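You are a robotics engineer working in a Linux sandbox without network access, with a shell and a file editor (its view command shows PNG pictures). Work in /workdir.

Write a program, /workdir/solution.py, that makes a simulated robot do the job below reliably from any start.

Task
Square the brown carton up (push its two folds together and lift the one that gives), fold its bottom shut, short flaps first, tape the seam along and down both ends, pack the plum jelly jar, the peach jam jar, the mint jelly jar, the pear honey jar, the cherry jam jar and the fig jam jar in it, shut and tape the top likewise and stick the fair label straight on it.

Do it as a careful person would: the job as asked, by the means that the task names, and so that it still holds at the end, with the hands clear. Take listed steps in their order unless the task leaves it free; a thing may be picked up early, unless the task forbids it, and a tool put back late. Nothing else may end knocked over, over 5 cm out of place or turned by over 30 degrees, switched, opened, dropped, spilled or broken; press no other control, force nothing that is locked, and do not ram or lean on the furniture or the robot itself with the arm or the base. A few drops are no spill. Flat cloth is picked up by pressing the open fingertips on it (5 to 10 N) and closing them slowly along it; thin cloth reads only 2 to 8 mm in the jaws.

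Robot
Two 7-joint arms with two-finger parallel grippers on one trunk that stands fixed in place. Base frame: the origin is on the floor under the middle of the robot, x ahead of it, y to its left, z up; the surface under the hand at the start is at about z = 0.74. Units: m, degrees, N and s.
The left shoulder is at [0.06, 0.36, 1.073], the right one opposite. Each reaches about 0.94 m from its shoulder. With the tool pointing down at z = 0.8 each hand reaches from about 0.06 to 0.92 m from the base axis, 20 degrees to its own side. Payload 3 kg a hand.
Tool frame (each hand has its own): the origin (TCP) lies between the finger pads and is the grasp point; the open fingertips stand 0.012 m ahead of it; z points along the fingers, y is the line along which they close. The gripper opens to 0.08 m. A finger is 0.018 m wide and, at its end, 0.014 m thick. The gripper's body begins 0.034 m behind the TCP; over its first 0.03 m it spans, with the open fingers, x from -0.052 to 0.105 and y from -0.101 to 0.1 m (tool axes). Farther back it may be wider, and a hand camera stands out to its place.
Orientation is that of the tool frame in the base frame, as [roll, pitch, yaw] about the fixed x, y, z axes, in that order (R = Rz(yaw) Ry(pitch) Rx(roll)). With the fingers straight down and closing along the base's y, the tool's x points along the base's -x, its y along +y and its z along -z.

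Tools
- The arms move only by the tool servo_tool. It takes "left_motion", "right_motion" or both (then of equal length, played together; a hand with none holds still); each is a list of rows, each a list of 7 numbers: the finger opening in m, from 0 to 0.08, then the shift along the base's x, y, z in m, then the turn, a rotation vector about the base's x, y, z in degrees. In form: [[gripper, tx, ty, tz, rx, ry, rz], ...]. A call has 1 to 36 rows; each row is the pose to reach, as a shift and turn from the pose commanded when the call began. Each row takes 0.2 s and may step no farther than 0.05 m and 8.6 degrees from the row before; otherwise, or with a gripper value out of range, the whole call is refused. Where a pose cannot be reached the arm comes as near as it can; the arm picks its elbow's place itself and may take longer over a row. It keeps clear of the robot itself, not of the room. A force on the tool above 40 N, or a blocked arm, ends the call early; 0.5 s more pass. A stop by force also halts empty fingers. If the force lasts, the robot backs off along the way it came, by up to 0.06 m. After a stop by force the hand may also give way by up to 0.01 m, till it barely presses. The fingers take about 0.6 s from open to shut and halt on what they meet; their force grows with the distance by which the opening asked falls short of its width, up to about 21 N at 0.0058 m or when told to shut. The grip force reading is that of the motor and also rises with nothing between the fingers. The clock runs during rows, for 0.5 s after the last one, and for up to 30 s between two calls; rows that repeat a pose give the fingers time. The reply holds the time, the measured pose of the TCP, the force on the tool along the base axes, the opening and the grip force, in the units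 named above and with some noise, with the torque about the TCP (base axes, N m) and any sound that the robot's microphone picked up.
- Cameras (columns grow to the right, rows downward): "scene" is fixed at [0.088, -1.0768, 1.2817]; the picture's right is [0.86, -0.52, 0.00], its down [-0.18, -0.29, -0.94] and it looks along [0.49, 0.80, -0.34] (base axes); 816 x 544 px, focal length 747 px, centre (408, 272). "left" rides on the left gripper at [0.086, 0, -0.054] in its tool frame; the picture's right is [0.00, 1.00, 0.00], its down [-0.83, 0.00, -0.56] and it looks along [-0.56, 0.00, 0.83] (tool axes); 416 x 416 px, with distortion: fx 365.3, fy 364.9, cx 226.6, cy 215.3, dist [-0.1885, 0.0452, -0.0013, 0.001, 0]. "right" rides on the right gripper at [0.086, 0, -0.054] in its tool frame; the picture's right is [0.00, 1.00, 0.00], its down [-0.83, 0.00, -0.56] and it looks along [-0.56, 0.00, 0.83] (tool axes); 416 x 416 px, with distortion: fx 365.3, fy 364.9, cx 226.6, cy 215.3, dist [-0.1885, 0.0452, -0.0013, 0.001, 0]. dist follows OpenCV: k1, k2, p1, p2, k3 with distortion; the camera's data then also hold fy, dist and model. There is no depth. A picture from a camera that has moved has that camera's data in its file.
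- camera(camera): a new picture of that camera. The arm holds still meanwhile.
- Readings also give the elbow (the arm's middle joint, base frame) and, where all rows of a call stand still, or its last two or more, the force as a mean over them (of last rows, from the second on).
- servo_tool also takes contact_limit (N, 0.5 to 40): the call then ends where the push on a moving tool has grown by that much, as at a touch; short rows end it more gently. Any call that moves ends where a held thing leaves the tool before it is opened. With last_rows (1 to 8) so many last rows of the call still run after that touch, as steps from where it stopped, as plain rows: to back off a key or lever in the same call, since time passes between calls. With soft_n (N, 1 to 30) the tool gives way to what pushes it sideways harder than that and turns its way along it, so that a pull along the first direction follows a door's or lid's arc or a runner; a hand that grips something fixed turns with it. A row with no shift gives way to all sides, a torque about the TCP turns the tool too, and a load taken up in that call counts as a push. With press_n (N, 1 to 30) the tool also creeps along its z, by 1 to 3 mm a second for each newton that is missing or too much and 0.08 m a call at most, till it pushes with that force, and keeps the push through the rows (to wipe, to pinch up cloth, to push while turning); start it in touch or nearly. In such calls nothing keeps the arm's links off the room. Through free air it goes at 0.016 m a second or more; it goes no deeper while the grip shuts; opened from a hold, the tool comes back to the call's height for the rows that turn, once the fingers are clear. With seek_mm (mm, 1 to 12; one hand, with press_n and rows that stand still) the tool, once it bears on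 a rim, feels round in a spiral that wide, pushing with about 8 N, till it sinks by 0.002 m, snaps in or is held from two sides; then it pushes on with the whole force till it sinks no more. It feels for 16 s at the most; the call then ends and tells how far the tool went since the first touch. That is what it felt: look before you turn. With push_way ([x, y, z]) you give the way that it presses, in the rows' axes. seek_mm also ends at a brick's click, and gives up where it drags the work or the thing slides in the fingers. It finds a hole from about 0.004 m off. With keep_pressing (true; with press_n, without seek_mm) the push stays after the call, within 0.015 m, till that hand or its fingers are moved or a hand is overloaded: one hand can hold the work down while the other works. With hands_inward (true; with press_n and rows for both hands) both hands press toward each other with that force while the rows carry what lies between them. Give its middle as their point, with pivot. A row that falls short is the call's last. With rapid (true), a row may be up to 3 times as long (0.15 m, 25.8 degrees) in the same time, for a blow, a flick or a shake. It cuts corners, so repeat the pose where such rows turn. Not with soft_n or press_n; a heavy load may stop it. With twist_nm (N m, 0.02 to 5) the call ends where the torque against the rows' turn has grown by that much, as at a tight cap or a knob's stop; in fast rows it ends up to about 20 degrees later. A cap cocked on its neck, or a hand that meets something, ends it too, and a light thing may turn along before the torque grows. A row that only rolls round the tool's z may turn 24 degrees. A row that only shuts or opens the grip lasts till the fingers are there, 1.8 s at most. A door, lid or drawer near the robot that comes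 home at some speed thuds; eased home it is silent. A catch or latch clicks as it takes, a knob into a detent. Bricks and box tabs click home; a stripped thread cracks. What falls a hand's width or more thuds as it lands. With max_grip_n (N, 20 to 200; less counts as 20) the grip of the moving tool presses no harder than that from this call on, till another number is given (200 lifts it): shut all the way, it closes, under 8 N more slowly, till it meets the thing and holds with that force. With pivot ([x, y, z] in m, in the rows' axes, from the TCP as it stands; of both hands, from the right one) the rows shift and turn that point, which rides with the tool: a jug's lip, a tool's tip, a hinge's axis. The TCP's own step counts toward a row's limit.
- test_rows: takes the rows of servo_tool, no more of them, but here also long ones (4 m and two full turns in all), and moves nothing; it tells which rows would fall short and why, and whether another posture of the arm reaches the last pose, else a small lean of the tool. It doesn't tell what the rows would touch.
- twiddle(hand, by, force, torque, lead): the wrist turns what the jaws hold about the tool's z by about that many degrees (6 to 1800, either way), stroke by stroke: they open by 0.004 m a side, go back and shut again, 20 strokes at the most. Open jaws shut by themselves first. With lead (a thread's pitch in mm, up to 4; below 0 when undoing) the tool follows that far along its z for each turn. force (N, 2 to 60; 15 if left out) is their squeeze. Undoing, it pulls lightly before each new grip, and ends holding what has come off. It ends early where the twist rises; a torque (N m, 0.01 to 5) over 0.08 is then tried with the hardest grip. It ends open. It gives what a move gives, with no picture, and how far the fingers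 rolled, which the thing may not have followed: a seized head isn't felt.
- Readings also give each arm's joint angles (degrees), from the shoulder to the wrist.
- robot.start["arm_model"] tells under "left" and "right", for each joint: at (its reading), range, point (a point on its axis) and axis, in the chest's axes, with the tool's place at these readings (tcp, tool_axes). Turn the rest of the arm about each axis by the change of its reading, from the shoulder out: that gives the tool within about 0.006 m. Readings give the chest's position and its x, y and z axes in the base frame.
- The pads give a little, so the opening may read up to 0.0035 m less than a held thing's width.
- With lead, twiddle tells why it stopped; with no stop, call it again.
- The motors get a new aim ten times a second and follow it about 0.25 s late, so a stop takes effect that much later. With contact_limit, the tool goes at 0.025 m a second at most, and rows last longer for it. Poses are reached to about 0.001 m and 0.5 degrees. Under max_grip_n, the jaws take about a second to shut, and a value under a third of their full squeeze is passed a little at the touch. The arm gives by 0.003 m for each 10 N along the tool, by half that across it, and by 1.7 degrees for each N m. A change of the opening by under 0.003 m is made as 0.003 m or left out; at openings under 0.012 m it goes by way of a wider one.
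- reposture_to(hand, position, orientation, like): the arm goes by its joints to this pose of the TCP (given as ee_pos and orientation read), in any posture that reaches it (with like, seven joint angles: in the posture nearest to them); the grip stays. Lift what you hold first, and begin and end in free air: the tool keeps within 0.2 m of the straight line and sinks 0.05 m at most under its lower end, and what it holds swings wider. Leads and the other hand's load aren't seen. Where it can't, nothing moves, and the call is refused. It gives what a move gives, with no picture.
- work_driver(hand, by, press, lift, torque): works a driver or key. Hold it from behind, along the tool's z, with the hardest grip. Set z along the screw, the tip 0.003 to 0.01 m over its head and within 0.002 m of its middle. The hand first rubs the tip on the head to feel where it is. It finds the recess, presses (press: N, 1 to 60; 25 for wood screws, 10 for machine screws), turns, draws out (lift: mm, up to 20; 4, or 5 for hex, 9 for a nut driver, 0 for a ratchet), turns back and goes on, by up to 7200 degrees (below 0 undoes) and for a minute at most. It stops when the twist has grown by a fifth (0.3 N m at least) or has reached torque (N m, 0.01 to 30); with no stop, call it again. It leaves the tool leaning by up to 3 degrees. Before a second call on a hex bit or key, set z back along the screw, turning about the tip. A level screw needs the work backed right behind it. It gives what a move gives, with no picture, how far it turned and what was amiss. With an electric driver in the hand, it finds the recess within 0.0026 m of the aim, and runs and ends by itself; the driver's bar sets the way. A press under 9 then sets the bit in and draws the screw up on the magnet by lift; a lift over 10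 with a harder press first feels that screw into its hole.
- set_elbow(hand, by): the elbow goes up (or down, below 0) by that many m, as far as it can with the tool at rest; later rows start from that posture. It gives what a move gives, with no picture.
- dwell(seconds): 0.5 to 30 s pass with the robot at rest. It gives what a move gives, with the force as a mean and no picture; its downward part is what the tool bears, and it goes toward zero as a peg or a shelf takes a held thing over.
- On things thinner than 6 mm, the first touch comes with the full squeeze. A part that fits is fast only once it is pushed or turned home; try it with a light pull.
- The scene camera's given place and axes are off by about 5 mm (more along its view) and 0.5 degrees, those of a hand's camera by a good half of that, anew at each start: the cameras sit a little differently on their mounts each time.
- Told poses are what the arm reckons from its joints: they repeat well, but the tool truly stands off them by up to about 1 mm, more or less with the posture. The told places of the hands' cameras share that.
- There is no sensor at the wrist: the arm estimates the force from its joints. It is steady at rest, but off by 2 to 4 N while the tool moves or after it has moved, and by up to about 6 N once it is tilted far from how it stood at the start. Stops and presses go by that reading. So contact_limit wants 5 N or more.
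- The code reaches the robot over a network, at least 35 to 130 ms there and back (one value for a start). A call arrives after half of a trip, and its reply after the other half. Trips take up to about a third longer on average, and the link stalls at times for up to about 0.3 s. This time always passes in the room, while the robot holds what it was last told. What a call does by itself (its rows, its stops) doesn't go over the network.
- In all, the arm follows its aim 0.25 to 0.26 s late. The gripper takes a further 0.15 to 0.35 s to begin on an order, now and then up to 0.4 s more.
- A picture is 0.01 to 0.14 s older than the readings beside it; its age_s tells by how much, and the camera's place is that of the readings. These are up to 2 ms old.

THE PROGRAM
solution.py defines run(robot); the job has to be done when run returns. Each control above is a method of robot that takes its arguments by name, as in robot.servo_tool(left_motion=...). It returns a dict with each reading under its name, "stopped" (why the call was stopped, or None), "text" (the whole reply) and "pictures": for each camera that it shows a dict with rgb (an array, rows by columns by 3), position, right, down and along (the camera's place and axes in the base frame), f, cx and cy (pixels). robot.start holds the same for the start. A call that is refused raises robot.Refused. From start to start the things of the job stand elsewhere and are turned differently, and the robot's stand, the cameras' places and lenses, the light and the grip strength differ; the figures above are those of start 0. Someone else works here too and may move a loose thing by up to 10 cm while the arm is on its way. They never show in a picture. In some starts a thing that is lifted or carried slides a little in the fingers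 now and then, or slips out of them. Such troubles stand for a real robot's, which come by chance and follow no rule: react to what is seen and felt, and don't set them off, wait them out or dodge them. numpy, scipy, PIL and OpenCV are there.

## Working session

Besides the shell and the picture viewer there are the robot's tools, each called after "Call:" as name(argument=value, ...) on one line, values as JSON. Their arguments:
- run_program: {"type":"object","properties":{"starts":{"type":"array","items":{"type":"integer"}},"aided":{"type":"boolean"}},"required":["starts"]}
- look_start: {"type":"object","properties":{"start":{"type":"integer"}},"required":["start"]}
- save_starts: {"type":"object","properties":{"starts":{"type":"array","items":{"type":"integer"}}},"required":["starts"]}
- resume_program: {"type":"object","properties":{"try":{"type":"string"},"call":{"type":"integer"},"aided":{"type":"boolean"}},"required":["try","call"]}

Start 0 reads:
time: 0.0
left_ee_pos: [0.6212, 0.2876, 1.0243]
left_orientation: [180.0, 0.0, 180.0]
left_ft_force: [0.0, 0.0, 0.0]
left_ft_torque: [0.0, 0.0, 0.0]
left_opening: 0.08
left_finger_force: 0.0
left_joint angles: [5.5, 5.8, 1.9, 118.4, -0.2, 55.8, 7.5]
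left_elbow: [0.173, 0.346, 1.3789]
right_ee_pos: [0.5411, -0.3193, 1.0497]
right_orientation: [180.0, 0.0, 180.0]
right_ft_force: [0.0, 0.0, 0.0]
right_ft_torque: [0.0, 0.0, 0.0]
right_opening: 0.08
right_finger_force: 0.0
right_joint angles: [1.3, -9.7, 3.4, 132.9, 0.7, 56.7, 4.3]
right_elbow: [0.0882, -0.354, 1.3979]
chest position: [-0.0, -0.0, 1.0729]
chest axes: [[1.0, 0.0, 0.0], [0.0, 1.0, 0.0], [0.0, 0.0, 1.0]]
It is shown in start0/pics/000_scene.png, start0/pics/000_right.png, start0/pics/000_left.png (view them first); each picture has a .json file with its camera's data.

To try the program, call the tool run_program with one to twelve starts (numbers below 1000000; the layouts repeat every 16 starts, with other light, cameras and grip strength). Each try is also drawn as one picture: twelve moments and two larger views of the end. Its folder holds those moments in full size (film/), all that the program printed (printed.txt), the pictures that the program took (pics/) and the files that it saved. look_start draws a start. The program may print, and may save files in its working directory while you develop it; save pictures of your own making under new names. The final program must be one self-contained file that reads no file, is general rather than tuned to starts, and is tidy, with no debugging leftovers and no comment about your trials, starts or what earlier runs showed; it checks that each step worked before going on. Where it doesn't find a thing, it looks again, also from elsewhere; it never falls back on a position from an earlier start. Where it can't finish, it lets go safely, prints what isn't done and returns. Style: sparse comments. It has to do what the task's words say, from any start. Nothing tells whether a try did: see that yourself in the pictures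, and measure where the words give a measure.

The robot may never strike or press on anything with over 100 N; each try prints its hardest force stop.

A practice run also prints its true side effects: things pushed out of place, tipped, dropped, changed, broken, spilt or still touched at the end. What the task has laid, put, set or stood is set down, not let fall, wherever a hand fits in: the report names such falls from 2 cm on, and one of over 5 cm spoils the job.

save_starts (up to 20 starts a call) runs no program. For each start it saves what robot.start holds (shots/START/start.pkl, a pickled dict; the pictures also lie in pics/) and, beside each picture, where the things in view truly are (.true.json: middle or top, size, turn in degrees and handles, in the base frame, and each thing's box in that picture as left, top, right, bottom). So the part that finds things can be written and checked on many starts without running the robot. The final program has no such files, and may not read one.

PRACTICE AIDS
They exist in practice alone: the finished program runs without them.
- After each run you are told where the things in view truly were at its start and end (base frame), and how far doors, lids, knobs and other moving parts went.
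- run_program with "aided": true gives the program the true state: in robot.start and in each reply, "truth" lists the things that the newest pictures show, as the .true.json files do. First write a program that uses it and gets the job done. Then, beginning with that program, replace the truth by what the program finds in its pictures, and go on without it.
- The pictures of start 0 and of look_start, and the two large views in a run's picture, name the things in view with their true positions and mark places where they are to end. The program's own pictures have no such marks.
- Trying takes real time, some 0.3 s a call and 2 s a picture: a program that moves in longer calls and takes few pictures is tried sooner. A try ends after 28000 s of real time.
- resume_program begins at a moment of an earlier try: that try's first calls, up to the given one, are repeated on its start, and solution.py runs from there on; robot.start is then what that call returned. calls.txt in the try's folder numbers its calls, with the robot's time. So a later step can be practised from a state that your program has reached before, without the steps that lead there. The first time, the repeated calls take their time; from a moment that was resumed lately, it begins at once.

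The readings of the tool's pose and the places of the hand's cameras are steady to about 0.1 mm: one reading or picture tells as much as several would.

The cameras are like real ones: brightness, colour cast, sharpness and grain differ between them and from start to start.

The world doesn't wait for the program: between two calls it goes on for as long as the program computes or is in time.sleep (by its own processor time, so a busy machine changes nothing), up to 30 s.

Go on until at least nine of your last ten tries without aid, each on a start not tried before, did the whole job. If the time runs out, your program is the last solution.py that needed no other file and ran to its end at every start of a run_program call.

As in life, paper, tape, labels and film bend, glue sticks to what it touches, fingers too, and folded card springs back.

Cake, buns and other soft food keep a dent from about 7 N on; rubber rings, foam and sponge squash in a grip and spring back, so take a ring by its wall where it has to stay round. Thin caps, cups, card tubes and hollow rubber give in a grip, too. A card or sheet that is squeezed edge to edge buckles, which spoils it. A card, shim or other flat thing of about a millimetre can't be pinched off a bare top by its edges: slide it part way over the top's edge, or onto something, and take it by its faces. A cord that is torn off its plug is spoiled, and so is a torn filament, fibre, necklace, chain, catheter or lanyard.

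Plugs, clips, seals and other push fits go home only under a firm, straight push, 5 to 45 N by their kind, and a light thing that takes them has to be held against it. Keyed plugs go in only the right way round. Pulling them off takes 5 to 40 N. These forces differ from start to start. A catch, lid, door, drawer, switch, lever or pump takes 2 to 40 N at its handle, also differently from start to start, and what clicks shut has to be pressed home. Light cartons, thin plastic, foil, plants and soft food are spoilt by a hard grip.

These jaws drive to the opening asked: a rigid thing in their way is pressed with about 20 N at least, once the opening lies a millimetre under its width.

```bash
cd /workdir; ls -laR . | head -50; cat start0/pics/*.json; nproc; free -g; python3 -V; pip list 2>/dev/null
```

```text
.:
total 16
drwxr-xr-x  4 agent agent 4096 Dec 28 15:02 .
drwxr-xr-x 22 root  root  4096 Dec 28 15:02 ..
drwxr-xr-x  2 agent agent 4096 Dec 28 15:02 pics
drwxr-xr-x  3 agent agent 4096 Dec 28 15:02 start0

./pics:
total 8
drwxr-xr-x 2 agent agent 4096 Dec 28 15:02 .
drwxr-xr-x 4 agent agent 4096 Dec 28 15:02 ..

./start0:
total 12
drwxr-xr-x 3 agent agent 4096 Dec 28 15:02 .
drwxr-xr-x 4 agent agent 4096 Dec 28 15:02 ..
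drwxr-xr-x 2 agent agent 4096 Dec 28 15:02 pics

./start0/pics:
total 1152
drwxr-xr-x 2 agent agent   4096 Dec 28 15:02 .
drwxr-xr-x 3 agent agent   4096 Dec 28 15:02 ..
-rw-r--r-- 1 agent agent    274 Jan  1  1970 000_left.json
-rw-r--r-- 1 agent agent 265546 Jan  1  1970 000_left.png
-rw-r--r-- 1 agent agent    273 Jan  1  1970 000_right.json
-rw-r--r-- 1 agent agent 237371 Jan  1  1970 000_right.png
-rw-r--r-- 1 agent agent    197 Jan  1  1970 000_scene.json
-rw-r--r-- 1 agent agent 653491 Jan  1  1970 000_scene.png
{"position": [0.5342, 0.2879, 1.0798], "right": [0.0006, 1.0, 0.0002], "down": [0.8271, -0.0006, 0.5621], "along": [0.5621, -0.0001, -0.8271], "f": 365.3, "cx": 226.6, "cy": 215.3, "fy": 364.9, "dist": [-0.1885, 0.0452, -0.0013, 0.001, 0], "model": "radial", "age_s": 0.081}{"position": [0.455, -0.3194, 1.1043], "right": [0.0002, 1.0, 0.0004], "down": [0.8271, -0.0004, 0.5621], "along": [0.5621, 0.0002, -0.8271], "f": 365.3, "cx": 226.6, "cy": 215.3, "fy": 364.9, "dist": [-0.1885, 0.0452, -0.0013, 0.001, 0], "model": "radial", "age_s": 0.087}{"position": [0.088, -1.0768, 1.2817], "right": [0.8557, -0.5175, 0.0], "down": [-0.177, -0.2927, -0.9397], "along": [0.4863, 0.8041, -0.3421], "f": 747.3, "cx": 408.0, "cy": 272.0, "age_s": 0.091}2
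               total        used        free      shared  buff/cache   available
Mem:               3           0           3           0           0           3
Swap:              0           0           0
Python 3.13.15
```

View /workdir/start0/pics/000_scene.png

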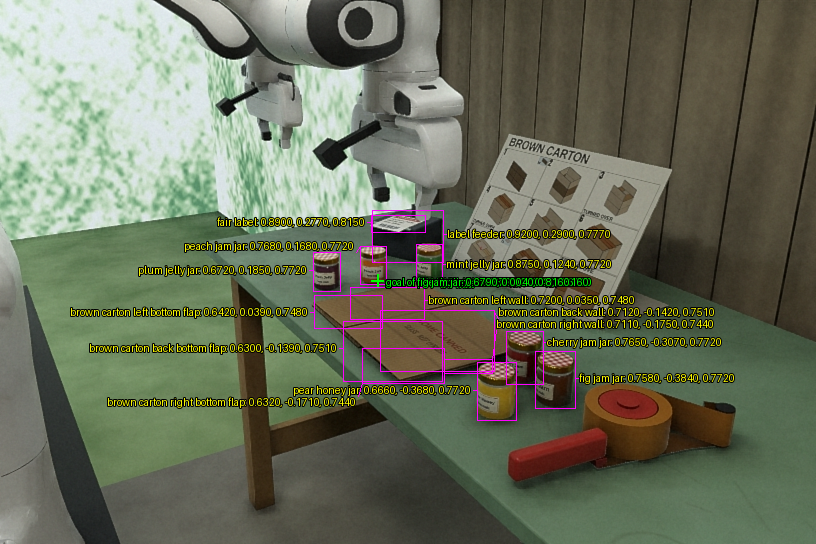

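View /workdir/start0/pics/000_right.png

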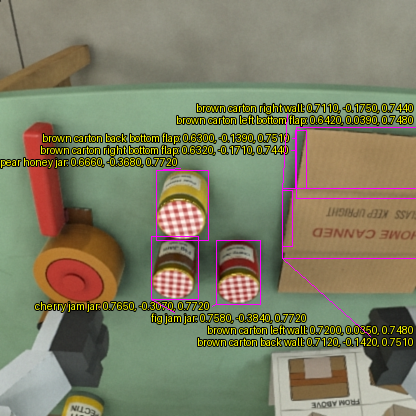

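View /workdir/start0/pics/000_left.png

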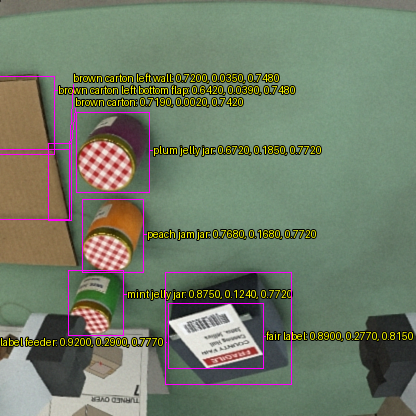

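Call:
save_starts(starts=[0,1,2,3,4,5,6,7,8,9,10,11,12,13,14,15])

```text
shots/0: start.pkl, pics/000_scene.true.json, pics/000_right.true.json, pics/000_left.true.json
shots/1: start.pkl, pics/000_scene.true.json, pics/000_right.true.json, pics/000_left.true.json
shots/2: start.pkl, pics/000_scene.true.json, pics/000_right.true.json, pics/000_left.true.json
shots/3: start.pkl, pics/000_scene.true.json, pics/000_right.true.json, pics/000_left.true.json
shots/4: start.pkl, pics/000_scene.true.json, pics/000_right.true.json, pics/000_left.true.json
shots/5: start.pkl, pics/000_scene.true.json, pics/000_right.true.json, pics/000_left.true.json
shots/6: start.pkl, pics/000_scene.true.json, pics/000_right.true.json, pics/000_left.true.json
shots/7: start.pkl, pics/000_scene.true.json, pics/000_right.true.json, pics/000_left.true.json
shots/8: start.pkl, pics/000_scene.true.json, pics/000_right.true.json, pics/000_left.true.json
shots/9: start.pkl, pics/000_scene.true.json, pics/000_right.true.json, pics/000_left.true.json
shots/10: start.pkl, pics/000_scene.true.json, pics/000_right.true.json, pics/000_left.true.json
shots/11: start.pkl, pics/000_scene.true.json, pics/000_right.true.json, pics/000_left.true.json
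shots/12: start.pkl, pics/000_scene.true.json, pics/000_right.true.json, pics/000_left.true.json
shots/13: start.pkl, pics/000_scene.true.json, pics/000_right.true.json, pics/000_left.true.json
shots/14: start.pkl, pics/000_scene.true.json, pics/000_right.true.json, pics/000_left.true.json
shots/15: start.pkl, pics/000_scene.true.json, pics/000_right.true.json, pics/000_left.true.json
```

```bash
cd /workdir; python3 -c "
import numpy, scipy, PIL, cv2
print(numpy.__version__, scipy.__version__, PIL.__version__, cv2.__version__)
try:
    import matplotlib; print(matplotlib.__version__)
except Exception as e: print(e)
"
```

```text
2.3.5 1.16.1 12.3.0 4.12.0
No module named 'matplotlib'
```

```bash
cd /workdir; ls shots/0 shots/0/pics; cat shots/0/pics/000_scene.true.json; echo; python3 -c "
import pickle
s=pickle.load(open('shots/0/start.pkl','rb'))
for k,v in s.items():
    if k=='pictures':
        for c,p in v.items(): print(c,{a:(b if a!='rgb' else b.shape) for a,b in p.items()})
    else: print(k,v)
"
```

```text
shots/0:
pics
start.pkl

shots/0/pics:
000_left.json
000_left.png
000_left.true.json
000_right.json
000_right.png
000_right.true.json
000_scene.json
000_scene.png
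000_scene.true.json
{"time_s": 0.0, "things": [{"name": "brown carton", "centre": [0.719, 0.002, 0.742], "size": [0.21, 0.091, 0.004], "yaw": -93.0, "tilt": 0, "foot_top_z": [0.74, 0.743]}, {"name": "plum jelly jar", "centre": [0.672, 0.185, 0.772], "size": [0.052, 0.052, 0.065], "yaw": -42.0, "tilt": 0, "foot_top_z": [0.74, 0.805], "box": [313, 252, 340, 291]}, {"name": "brown carton inside", "top": [0.679, 0.004, 0.816], "size": [0.198, 0.133], "yaw": -93.0}, {"name": "peach jam jar", "centre": [0.768, 0.168, 0.772], "size": [0.052, 0.052, 0.065], "yaw": -33.0, "tilt": 0, "foot_top_z": [0.74, 0.805], "box": [360, 246, 386, 284]}, {"name": "mint jelly jar", "centre": [0.875, 0.124, 0.772], "size": [0.052, 0.052, 0.065], "yaw": -79.0, "tilt": 0, "foot_top_z": [0.74, 0.805], "box": [416, 244, 442, 281]}, {"name": "pear honey jar", "centre": [0.666, -0.368, 0.772], "size": [0.052, 0.052, 0.065], "yaw": -82.0, "tilt": 0, "foot_top_z": [0.74, 0.805], "box": [477, 362, 516, 420]}, {"name": "cherry jam jar", "centre": [0.765, -0.307, 0.772], "size": [0.052, 0.052, 0.065], "yaw": -82.0, "tilt": 0, "foot_top_z": [0.74, 0.805], "box": [506, 331, 543, 384]}, {"name": "fig jam jar", "centre": [0.758, -0.384, 0.772], "size": [0.052, 0.052, 0.065], "yaw": -98.0, "tilt": 0, "foot_top_z": [0.74, 0.805], "box": [535, 351, 575, 408]}, {"name": "fair label", "centre": [0.89, 0.277, 0.815], "size": [0.076, 0.1, 0.0], "yaw": -66.0, "tilt": 0, "foot_top_z": [0.814, 0.816], "box": [371, 215, 425, 232]}, {"name": "brown carton right bottom flap", "centre": [0.632, -0.171, 0.744], "handles": [[0.605, -0.147, 0.743]], "moves": "turns", "axis": [0.05, 1.0, -0.03], "pivot": [0.669, -0.173, 0.744], "now": -0.0, "shut_open": [90.0, 0.0], "box": [362, 348, 444, 383]}, {"name": "brown carton back bottom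 flap", "centre": [0.63, -0.139, 0.751], "handles": [[0.599, -0.171, 0.751]], "moves": "turns", "axis": [-0.05, -1.0, 0.0], "pivot": [0.666, -0.14, 0.751], "now": 0.0, "shut_open": [90.0, 0.0], "box": [343, 321, 442, 381]}, {"name": "brown carton left bottom flap", "centre": [0.642, 0.039, 0.748], "handles": [[0.612, 0.017, 0.749]], "moves": "turns", "axis": [-0.05, -1.0, 0.03], "pivot": [0.679, 0.037, 0.748], "now": 0.0, "shut_open": [90.0, 0.0], "box": [314, 295, 382, 328]}, {"name": "brown carton right wall", "centre": [0.711, -0.175, 0.744], "moves": "turns", "axis": [-1.0, 0.05, 0.0], "pivot": [0.714, -0.103, 0.743], "now": 2.0, "shut_open": [90.0, 0.0], "box": [444, 359, 492, 373]}, {"name": "brown carton left wall", "centre": [0.72, 0.035, 0.748], "moves": "turns", "axis": [-1.0, 0.05, 0.0], "pivot": [0.717, -0.038, 0.749], "now": 2.0, "shut_open": [90.0, 0.0], "box": [350, 287, 424, 319]}, {"name": "brown carton back wall", "centre": [0.712, -0.142, 0.751], "moves": "turns", "axis": [-1.0, 0.05, 0.0], "pivot": [0.707, -0.247, 0.749], "now": 178.0, "shut_open": [90.0, 0.0], "box": [380, 310, 494, 371]}, {"name": "label feeder", "centre": [0.92, 0.29, 0.777], "size": [0.12, 0.118, 0.075], "yaw": -66.0, "tilt": 0, "foot_top_z": [0.74, 0.815], "box": [372, 210, 443, 262]}]}
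stopped None
text time: 0.0
left_ee_pos: [0.6212, 0.2876, 1.0243]
left_orientation: [180.0, 0.0, 180.0]
left_ft_force: [0.0, 0.0, 0.0]
left_ft_torque: [0.0, 0.0, 0.0]
left_opening: 0.08
left_finger_force: 0.0
left_joint angles: [5.5, 5.8, 1.9, 118.4, -0.2, 55.8, 7.5]
left_elbow: [0.173, 0.346, 1.3789]
right_ee_pos: [0.5411, -0.3193, 1.0497]
right_orientation: [180.0, 0.0, 180.0]
right_ft_force: [0.0, 0.0, 0.0]
right_ft_torque: [0.0, 0.0, 0.0]
right_opening: 0.08
right_finger_force: 0.0
right_joint angles: [1.3, -9.7, 3.4, 132.9, 0.7, 56.7, 4.3]
right_elbow: [0.0882, -0.354, 1.3979]
chest position: [-0.0, -0.0, 1.0729]
chest axes: [[1.0, 0.0, 0.0], [0.0, 1.0, 0.0], [0.0, 0.0, 1.0]]
time 0.0
left_ee_pos [0.6212, 0.2876, 1.0243]
left_orientation [180.0, 0.0, 180.0]
left_ft_force [0.0, 0.0, 0.0]
left_ft_torque [0.0, 0.0, 0.0]
left_opening 0.08
left_finger_force 0.0
left_joint angles [5.5, 5.8, 1.9, 118.4, -0.2, 55.8, 7.5]
left_elbow [0.173, 0.346, 1.3789]
right_ee_pos [0.5411, -0.3193, 1.0497]
right_orientation [180.0, 0.0, 180.0]
right_ft_force [0.0, 0.0, 0.0]
right_ft_torque [0.0, 0.0, 0.0]
right_opening 0.08
right_finger_force 0.0
right_joint angles [1.3, -9.7, 3.4, 132.9, 0.7, 56.7, 4.3]
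right_elbow [0.0882, -0.354, 1.3979]
chest position [-0.0, -0.0, 1.0729]
chest axes [[1.0, 0.0, 0.0], [0.0, 1.0, 0.0], [0.0, 0.0, 1.0]]
scene {'position': array([ 0.088 , -1.0768,  1.2817]), 'right': array([ 0.8557, -0.5175,  0.    ]), 'down': array([-0.177 , -0.2927, -0.9397]), 'along': array([ 0.4863,  0.8041, -0.3421]), 'f': 747.3, 'cx': 408.0, 'cy': 272.0, 'age_s': 0.091, 'rgb': (544, 816, 3)}
right {'position': array([ 0.455 , -0.3194,  1.1043]), 'right': array([2.e-04, 1.e+00, 4.e-04]), 'down': array([ 8.271e-01, -4.000e-04,  5.621e-01]), 'along': array([ 5.621e-01,  2.000e-04, -8.271e-01]), 'f': 365.3, 'cx': 226.6, 'cy': 215.3, 'fy': 364.9, 'dist': array([-0.1885,  0.0452, -0.0013,  0.001 ,  0.    ]), 'model': 'radial', 'age_s': 0.087, 'rgb': (416, 416, 3)}
left {'position': array([0.5342, 0.2879, 1.0798]), 'right': array([6.e-04, 1.e+00, 2.e-04]), 'down': array([ 8.271e-01, -6.000e-04,  5.621e-01]), 'along': array([ 5.621e-01, -1.000e-04, -8.271e-01]), 'f': 365.3, 'cx': 226.6, 'cy': 215.3, 'fy': 364.9, 'dist': array([-0.1885,  0.0452, -0.0013,  0.001 ,  0.    ]), 'model': 'radial', 'age_s': 0.081, 'rgb': (416, 416, 3)}
arm_model {'left': {'at': [5.47, 5.78, 1.94, 118.44, -0.23, 55.78, 7.53], 'range': [[-164.0, 164.0], [-99.0, 99.0], [-164.0, 164.0], [6.0, 174.0], [-164.0, 164.0], [-33.0, 179.0], [-209.0, 119.0]], 'point': [[0.06, 0.36, 0.0], [0.06, 0.36, 0.0], [0.0917, 0.357, 0.3144], [0.1731, 0.3464, 0.3061], [0.5339, 0.299, 0.1584], [0.5339, 0.299, 0.1584], [0.6211, 0.2874, 0.0514]], 'axis': [[0.0, 0.0, -1.0], [0.0953, 0.9954, 0.0], [-0.1002, 0.0096, -0.9949], [0.1289, 0.9917, -0.0034], [-0.8198, 0.1085, 0.5623], [0.1311, 0.9914, -0.0001], [-0.0001, 0.0001, 1.0]], 'slides': [False, False, False, False, False, False, False], 'tcp': [0.6212, 0.2874, -0.0486], 'tool_axes':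 [[-1.0, 0.0001, -0.0001], [0.0001, 1.0, -0.0001], [0.0001, -0.0001, -1.0]]}, 'right': {'at': [1.32, -9.66, 3.42, 132.91, 0.69, 56.72, 4.3], 'range': [[-164.0, 164.0], [-99.0, 99.0], [-164.0, 164.0], [6.0, 174.0], [-164.0, 164.0], [-33.0, 179.0], [-209.0, 119.0]], 'point': [[0.06, -0.36, 0.0], [0.06, -0.36, 0.0], [0.007, -0.3612, 0.3115], [0.088, -0.3544, 0.3253], [0.4533, -0.3259, 0.1837], [0.4533, -0.3259, 0.1837], [0.541, -0.3193, 0.0767]], 'axis': [[0.0, 0.0, 1.0], [-0.023, 0.9997, 0.0], [-0.1678, -0.0039, 0.9858], [-0.0818, 0.9966, -0.01], [0.8338, 0.0629, -0.5485], [-0.0752, 0.9972, 0.0], [0.0002, 0.0, -1.0]], 'slides': [False, False, False, False, False, False, False], 'tcp': [0.541, -0.3193, -0.0233], 'tool_axes': [[-1.0, -0.0002, -0.0002], [-0.0002, 1.0, 0.0], [0.0002, 0.0, -1.0]]}}
```

View /workdir/shots/0/pics/000_scene.png

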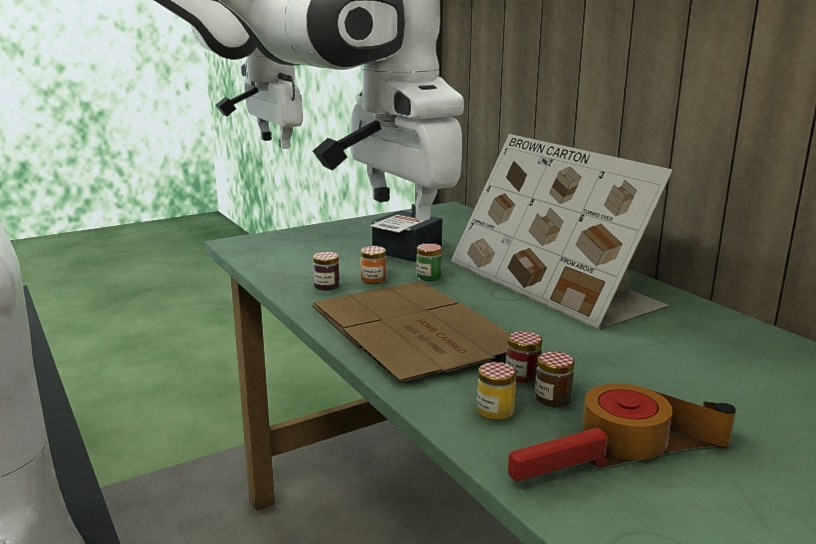

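```bash
cd /workdir; mkdir -p v; python3 -c "
from PIL import Image
for g in range(4):
    M=Image.new('RGB',(1632,1088))
    for i in range(4):
        s=g*4+i
        M.paste(Image.open(f'shots/{s}/pics/000_scene.png'),((i%2)*816,(i//2)*544))
    M.save(f'v/m{g}.png')
im=Image.open('shots/0/pics/000_scene.png').crop((440,120,690,340)).resize((1250,1100),Image.LANCZOS); im.save('v/board.png')
"
python3 -c "
import json
for s in range(16):
    T={}
    for c in ['scene','left','right']:
        for t in json.load(open(f'shots/{s}/pics/000_{c}.true.json'))['things']: T[t['name']]=t
    print('start',s)
    for n,t in T.items():
        if 'flap' in n or 'wall' in n: continue
        print('  ',n,t.get('centre',t.get('top')),t.get('size'),t.get('yaw'))
"
```

```text
start 0
   brown carton [0.719, 0.002, 0.742] [0.21, 0.091, 0.004] -93.0
   plum jelly jar [0.672, 0.185, 0.772] [0.052, 0.052, 0.065] -42.0
   brown carton inside [0.679, 0.004, 0.816] [0.198, 0.133] -93.0
   peach jam jar [0.768, 0.168, 0.772] [0.052, 0.052, 0.065] -33.0
   mint jelly jar [0.875, 0.124, 0.772] [0.052, 0.052, 0.065] -79.0
   pear honey jar [0.666, -0.368, 0.772] [0.052, 0.052, 0.065] -82.0
   cherry jam jar [0.765, -0.307, 0.772] [0.052, 0.052, 0.065] -82.0
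   fig jam jar [0.758, -0.384, 0.772] [0.052, 0.052, 0.065] -98.0
   fair label [0.89, 0.277, 0.815] [0.076, 0.1, 0.0] -66.0
   label feeder [0.92, 0.29, 0.777] [0.12, 0.118, 0.075] -66.0
start 1
   brown carton [0.713, -0.047, 0.742] [0.21, 0.091, 0.004] -100.0
   plum jelly jar [0.63, 0.163, 0.772] [0.052, 0.052, 0.065] -56.0
   brown carton inside [0.674, -0.041, 0.816] [0.198, 0.133] -100.0
   peach jam jar [0.731, 0.166, 0.772] [0.052, 0.052, 0.065] -32.0
   mint jelly jar [0.911, 0.106, 0.772] [0.052, 0.052, 0.065] -48.0
   pear honey jar [0.666, -0.329, 0.772] [0.052, 0.052, 0.065] -147.0
   cherry jam jar [0.75, -0.342, 0.772] [0.052, 0.052, 0.065] -90.0
   fig jam jar [0.853, -0.341, 0.772] [0.052, 0.052, 0.065] -105.0
   fair label [0.645, 0.315, 0.815] [0.076, 0.1, 0.0] -107.0
   label feeder [0.677, 0.305, 0.777] [0.12, 0.118, 0.075] -107.0
   red tape gun [0.831, -0.499, 0.769] [0.307, 0.125, 0.058] -15.0
start 2
   brown carton [0.685, -0.031, 0.742] [0.21, 0.091, 0.004] -81.0
   plum jelly jar [0.648, 0.153, 0.772] [0.052, 0.052, 0.065] -34.0
   brown carton inside [0.646, -0.037, 0.816] [0.198, 0.133] -81.0
   peach jam jar [0.764, 0.15, 0.772] [0.052, 0.052, 0.065] -50.0
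   mint jelly jar [0.853, 0.153, 0.772] [0.052, 0.052, 0.065] -96.0
   pear honey jar [0.644, -0.349, 0.772] [0.052, 0.052, 0.065] -134.0
   cherry jam jar [0.747, -0.308, 0.772] [0.052, 0.052, 0.065] -104.0
   fig jam jar [0.859, -0.342, 0.772] [0.052, 0.052, 0.065] -105.0
   fair label [0.7, 0.273, 0.815] [0.076, 0.1, 0.0] -69.0
   label feeder [0.731, 0.285, 0.777] [0.12, 0.118, 0.075] -69.0
start 3
   brown carton [0.739, -0.021, 0.742] [0.21, 0.091, 0.004] -103.0
   plum jelly jar [0.649, 0.18, 0.772] [0.052, 0.052, 0.065] -40.0
   brown carton inside [0.701, -0.012, 0.816] [0.198, 0.133] -103.0
   peach jam jar [0.764, 0.143, 0.772] [0.052, 0.052, 0.065] -53.0
   mint jelly jar [0.873, 0.166, 0.772] [0.052, 0.052, 0.065] -63.0
   pear honey jar [0.631, -0.362, 0.772] [0.052, 0.052, 0.065] -118.0
   cherry jam jar [0.754, -0.315, 0.772] [0.052, 0.052, 0.065] -97.0
   fig jam jar [0.876, -0.304, 0.772] [0.052, 0.052, 0.065] -99.0
   fair label [0.773, 0.3, 0.815] [0.076, 0.1, 0.0] -62.0
start 4
   brown carton [0.756, -0.048, 0.742] [0.21, 0.091, 0.004] -83.0
   plum jelly jar [0.643, 0.13, 0.772] [0.052, 0.052, 0.065] -72.0
   brown carton inside [0.717, -0.053, 0.816] [0.198, 0.133] -83.0
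   peach jam jar [0.735, 0.136, 0.772] [0.052, 0.052, 0.065] -49.0
   mint jelly jar [0.846, 0.131, 0.772] [0.052, 0.052, 0.065] -64.0
   pear honey jar [0.632, -0.333, 0.772] [0.052, 0.052, 0.065] -85.0
   cherry jam jar [0.734, -0.339, 0.772] [0.052, 0.052, 0.065] -129.0
   fig jam jar [0.84, -0.372, 0.772] [0.052, 0.052, 0.065] -98.0
   fair label [0.774, 0.278, 0.815] [0.076, 0.1, 0.0] -71.0
   label feeder [0.805, 0.289, 0.777] [0.12, 0.118, 0.075] -71.0
start 5
   brown carton [0.68, -0.084, 0.742] [0.21, 0.091, 0.004] -64.0
   plum jelly jar [0.613, 0.165, 0.772] [0.052, 0.052, 0.065] -62.0
   brown carton inside [0.645, -0.101, 0.816] [0.198, 0.133] -64.0
   peach jam jar [0.698, 0.151, 0.772] [0.052, 0.052, 0.065] -18.0
   mint jelly jar [0.903, 0.121, 0.772] [0.052, 0.052, 0.065] -97.0
   pear honey jar [0.609, -0.306, 0.772] [0.052, 0.052, 0.065] -130.0
   cherry jam jar [0.739, -0.365, 0.772] [0.052, 0.052, 0.065] -91.0
   fig jam jar [0.857, -0.365, 0.772] [0.052, 0.052, 0.065] -139.0
   fair label [0.878, 0.289, 0.815] [0.076, 0.1, 0.0] -111.0
   label feeder [0.909, 0.277, 0.777] [0.12, 0.118, 0.075] -111.0
start 6
   brown carton [0.735, -0.014, 0.742] [0.21, 0.091, 0.004] -110.0
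   plum jelly jar [0.658, 0.165, 0.772] [0.052, 0.052, 0.065] -35.0
   brown carton inside [0.698, -0.001, 0.816] [0.198, 0.133] -110.0
   peach jam jar [0.758, 0.156, 0.772] [0.052, 0.052, 0.065] -46.0
   mint jelly jar [0.859, 0.127, 0.772] [0.052, 0.052, 0.065] -89.0
   pear honey jar [0.667, -0.365, 0.772] [0.052, 0.052, 0.065] -140.0
   cherry jam jar [0.748, -0.32, 0.772] [0.052, 0.052, 0.065] -87.0
   fig jam jar [0.861, -0.343, 0.772] [0.052, 0.052, 0.065] -101.0
   fair label [0.795, 0.29, 0.815] [0.076, 0.1, 0.0] -72.0
   label feeder [0.827, 0.3, 0.777] [0.12, 0.118, 0.075] -72.0
start 7
   brown carton [0.726, -0.035, 0.742] [0.21, 0.091, 0.004] -90.0
   plum jelly jar [0.649, 0.132, 0.772] [0.052, 0.052, 0.065] -65.0
   brown carton inside [0.686, -0.035, 0.816] [0.198, 0.133] -90.0
   peach jam jar [0.741, 0.133, 0.772] [0.052, 0.052, 0.065] -45.0
   mint jelly jar [0.841, 0.149, 0.772] [0.052, 0.052, 0.065] -67.0
   pear honey jar [0.606, -0.353, 0.772] [0.052, 0.052, 0.065] -117.0
   cherry jam jar [0.748, -0.326, 0.772] [0.052, 0.052, 0.065] -94.0
   fig jam jar [0.886, -0.322, 0.772] [0.052, 0.052, 0.065] -131.0
   fair label [0.809, 0.292, 0.815] [0.076, 0.1, 0.0] -66.0
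   label feeder [0.839, 0.305, 0.777] [0.12, 0.118, 0.075] -66.0
start 8
   brown carton [0.712, -0.067, 0.742] [0.21, 0.091, 0.004] -79.0
   plum jelly jar [0.632, 0.163, 0.772] [0.052, 0.052, 0.065] -55.0
   brown carton inside [0.673, -0.074, 0.816] [0.198, 0.133] -79.0
   peach jam jar [0.744, 0.149, 0.772] [0.052, 0.052, 0.065] -56.0
   mint jelly jar [0.852, 0.137, 0.772] [0.052, 0.052, 0.065] -85.0
   pear honey jar [0.656, -0.355, 0.772] [0.052, 0.052, 0.065] -138.0
   cherry jam jar [0.755, -0.353, 0.772] [0.052, 0.052, 0.065] -88.0
   fig jam jar [0.898, -0.348, 0.772] [0.052, 0.052, 0.065] -107.0
   fair label [0.762, 0.269, 0.815] [0.076, 0.1, 0.0] -70.0
   label feeder [0.793, 0.281, 0.777] [0.12, 0.118, 0.075] -70.0
start 9
   brown carton [0.75, -0.028, 0.742] [0.21, 0.091, 0.004] -90.0
   plum jelly jar [0.68, 0.143, 0.772] [0.052, 0.052, 0.065] -65.0
   brown carton inside [0.71, -0.028, 0.816] [0.198, 0.133] -90.0
   peach jam jar [0.766, 0.143, 0.772] [0.052, 0.052, 0.065] -52.0
   mint jelly jar [0.852, 0.143, 0.772] [0.052, 0.052, 0.065] -74.0
   pear honey jar [0.68, -0.343, 0.772] [0.052, 0.052, 0.065] -120.0
   cherry jam jar [0.766, -0.343, 0.772] [0.052, 0.052, 0.065] -102.0
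   fig jam jar [0.852, -0.343, 0.772] [0.052, 0.052, 0.065] -115.0
   fair label [0.778, 0.27, 0.815] [0.076, 0.1, 0.0] -90.0
   label feeder [0.811, 0.27, 0.777] [0.12, 0.118, 0.075] -90.0
start 10
   brown carton [0.75, -0.028, 0.742] [0.21, 0.091, 0.004] -90.0
   plum jelly jar [0.68, 0.143, 0.772] [0.052, 0.052, 0.065] -65.0
   brown carton inside [0.71, -0.028, 0.816] [0.198, 0.133] -90.0
   peach jam jar [0.766, 0.143, 0.772] [0.052, 0.052, 0.065] -52.0
   mint jelly jar [0.852, 0.143, 0.772] [0.052, 0.052, 0.065] -74.0
   pear honey jar [0.68, -0.343, 0.772] [0.052, 0.052, 0.065] -120.0
   cherry jam jar [0.766, -0.343, 0.772] [0.052, 0.052, 0.065] -102.0
   fig jam jar [0.852, -0.343, 0.772] [0.052, 0.052, 0.065] -115.0
   fair label [0.778, 0.27, 0.815] [0.076, 0.1, 0.0] -90.0
   label feeder [0.811, 0.27, 0.777] [0.12, 0.118, 0.075] -90.0
start 11
   brown carton [0.75, -0.028, 0.742] [0.21, 0.091, 0.004] -90.0
   plum jelly jar [0.68, 0.143, 0.772] [0.052, 0.052, 0.065] -65.0
   brown carton inside [0.71, -0.028, 0.816] [0.198, 0.133] -90.0
   peach jam jar [0.766, 0.143, 0.772] [0.052, 0.052, 0.065] -52.0
   mint jelly jar [0.852, 0.143, 0.772] [0.052, 0.052, 0.065] -74.0
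   pear honey jar [0.68, -0.343, 0.772] [0.052, 0.052, 0.065] -120.0
   cherry jam jar [0.766, -0.343, 0.772] [0.052, 0.052, 0.065] -102.0
   fig jam jar [0.852, -0.343, 0.772] [0.052, 0.052, 0.065] -115.0
   fair label [0.778, 0.27, 0.815] [0.076, 0.1, 0.0] -90.0
   red tape gun [0.768, -0.475, 0.769] [0.307, 0.125, 0.058] 0.0
   label feeder [0.811, 0.27, 0.777] [0.12, 0.118, 0.075] -90.0
start 12
   plum jelly jar [0.68, 0.143, 0.772] [0.052, 0.052, 0.065] -65.0
   brown carton inside [0.71, -0.028, 0.816] [0.198, 0.133] -90.0
   peach jam jar [0.766, 0.143, 0.772] [0.052, 0.052, 0.065] -52.0
   mint jelly jar [0.852, 0.143, 0.772] [0.052, 0.052, 0.065] -74.0
   pear honey jar [0.68, -0.343, 0.772] [0.052, 0.052, 0.065] -120.0
   cherry jam jar [0.766, -0.343, 0.772] [0.052, 0.052, 0.065] -102.0
   fig jam jar [0.852, -0.343, 0.772] [0.052, 0.052, 0.065] -115.0
   fair label [0.778, 0.27, 0.815] [0.076, 0.1, 0.0] -90.0
   red tape gun [0.768, -0.475, 0.769] [0.307, 0.125, 0.058] 0.0
start 13
   brown carton [0.75, -0.028, 0.742] [0.21, 0.091, 0.004] -90.0
   plum jelly jar [0.68, 0.143, 0.772] [0.052, 0.052, 0.065] -65.0
   brown carton inside [0.71, -0.028, 0.816] [0.198, 0.133] -90.0
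   peach jam jar [0.766, 0.143, 0.772] [0.052, 0.052, 0.065] -52.0
   mint jelly jar [0.852, 0.143, 0.772] [0.052, 0.052, 0.065] -74.0
   pear honey jar [0.68, -0.343, 0.772] [0.052, 0.052, 0.065] -120.0
   cherry jam jar [0.766, -0.343, 0.772] [0.052, 0.052, 0.065] -102.0
   fig jam jar [0.852, -0.343, 0.772] [0.052, 0.052, 0.065] -115.0
   fair label [0.778, 0.27, 0.815] [0.076, 0.1, 0.0] -90.0
start 14
   brown carton [0.75, -0.028, 0.742] [0.21, 0.091, 0.004] -90.0
   plum jelly jar [0.68, 0.143, 0.772] [0.052, 0.052, 0.065] -65.0
   brown carton inside [0.71, -0.028, 0.816] [0.198, 0.133] -90.0
   peach jam jar [0.766, 0.143, 0.772] [0.052, 0.052, 0.065] -52.0
   mint jelly jar [0.852, 0.143, 0.772] [0.052, 0.052, 0.065] -74.0
   pear honey jar [0.68, -0.343, 0.772] [0.052, 0.052, 0.065] -120.0
   cherry jam jar [0.766, -0.343, 0.772] [0.052, 0.052, 0.065] -102.0
   fig jam jar [0.852, -0.343, 0.772] [0.052, 0.052, 0.065] -115.0
   fair label [0.778, 0.27, 0.815] [0.076, 0.1, 0.0] -90.0
   red tape gun [0.769, -0.475, 0.769] [0.307, 0.125, 0.058] 0.0
start 15
   brown carton [0.75, -0.028, 0.742] [0.21, 0.091, 0.004] -90.0
   plum jelly jar [0.68, 0.143, 0.772] [0.052, 0.052, 0.065] -65.0
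   brown carton inside [0.71, -0.028, 0.816] [0.198, 0.133] -90.0
   peach jam jar [0.766, 0.143, 0.772] [0.052, 0.052, 0.065] -52.0
   mint jelly jar [0.852, 0.143, 0.772] [0.052, 0.052, 0.065] -74.0
   pear honey jar [0.68, -0.343, 0.772] [0.052, 0.052, 0.065] -120.0
   cherry jam jar [0.766, -0.343, 0.772] [0.052, 0.052, 0.065] -102.0
   fig jam jar [0.852, -0.343, 0.772] [0.052, 0.052, 0.065] -115.0
   fair label [0.778, 0.27, 0.815] [0.076, 0.1, 0.0] -90.0
   label feeder [0.811, 0.27, 0.777] [0.12, 0.118, 0.075] -90.0
```

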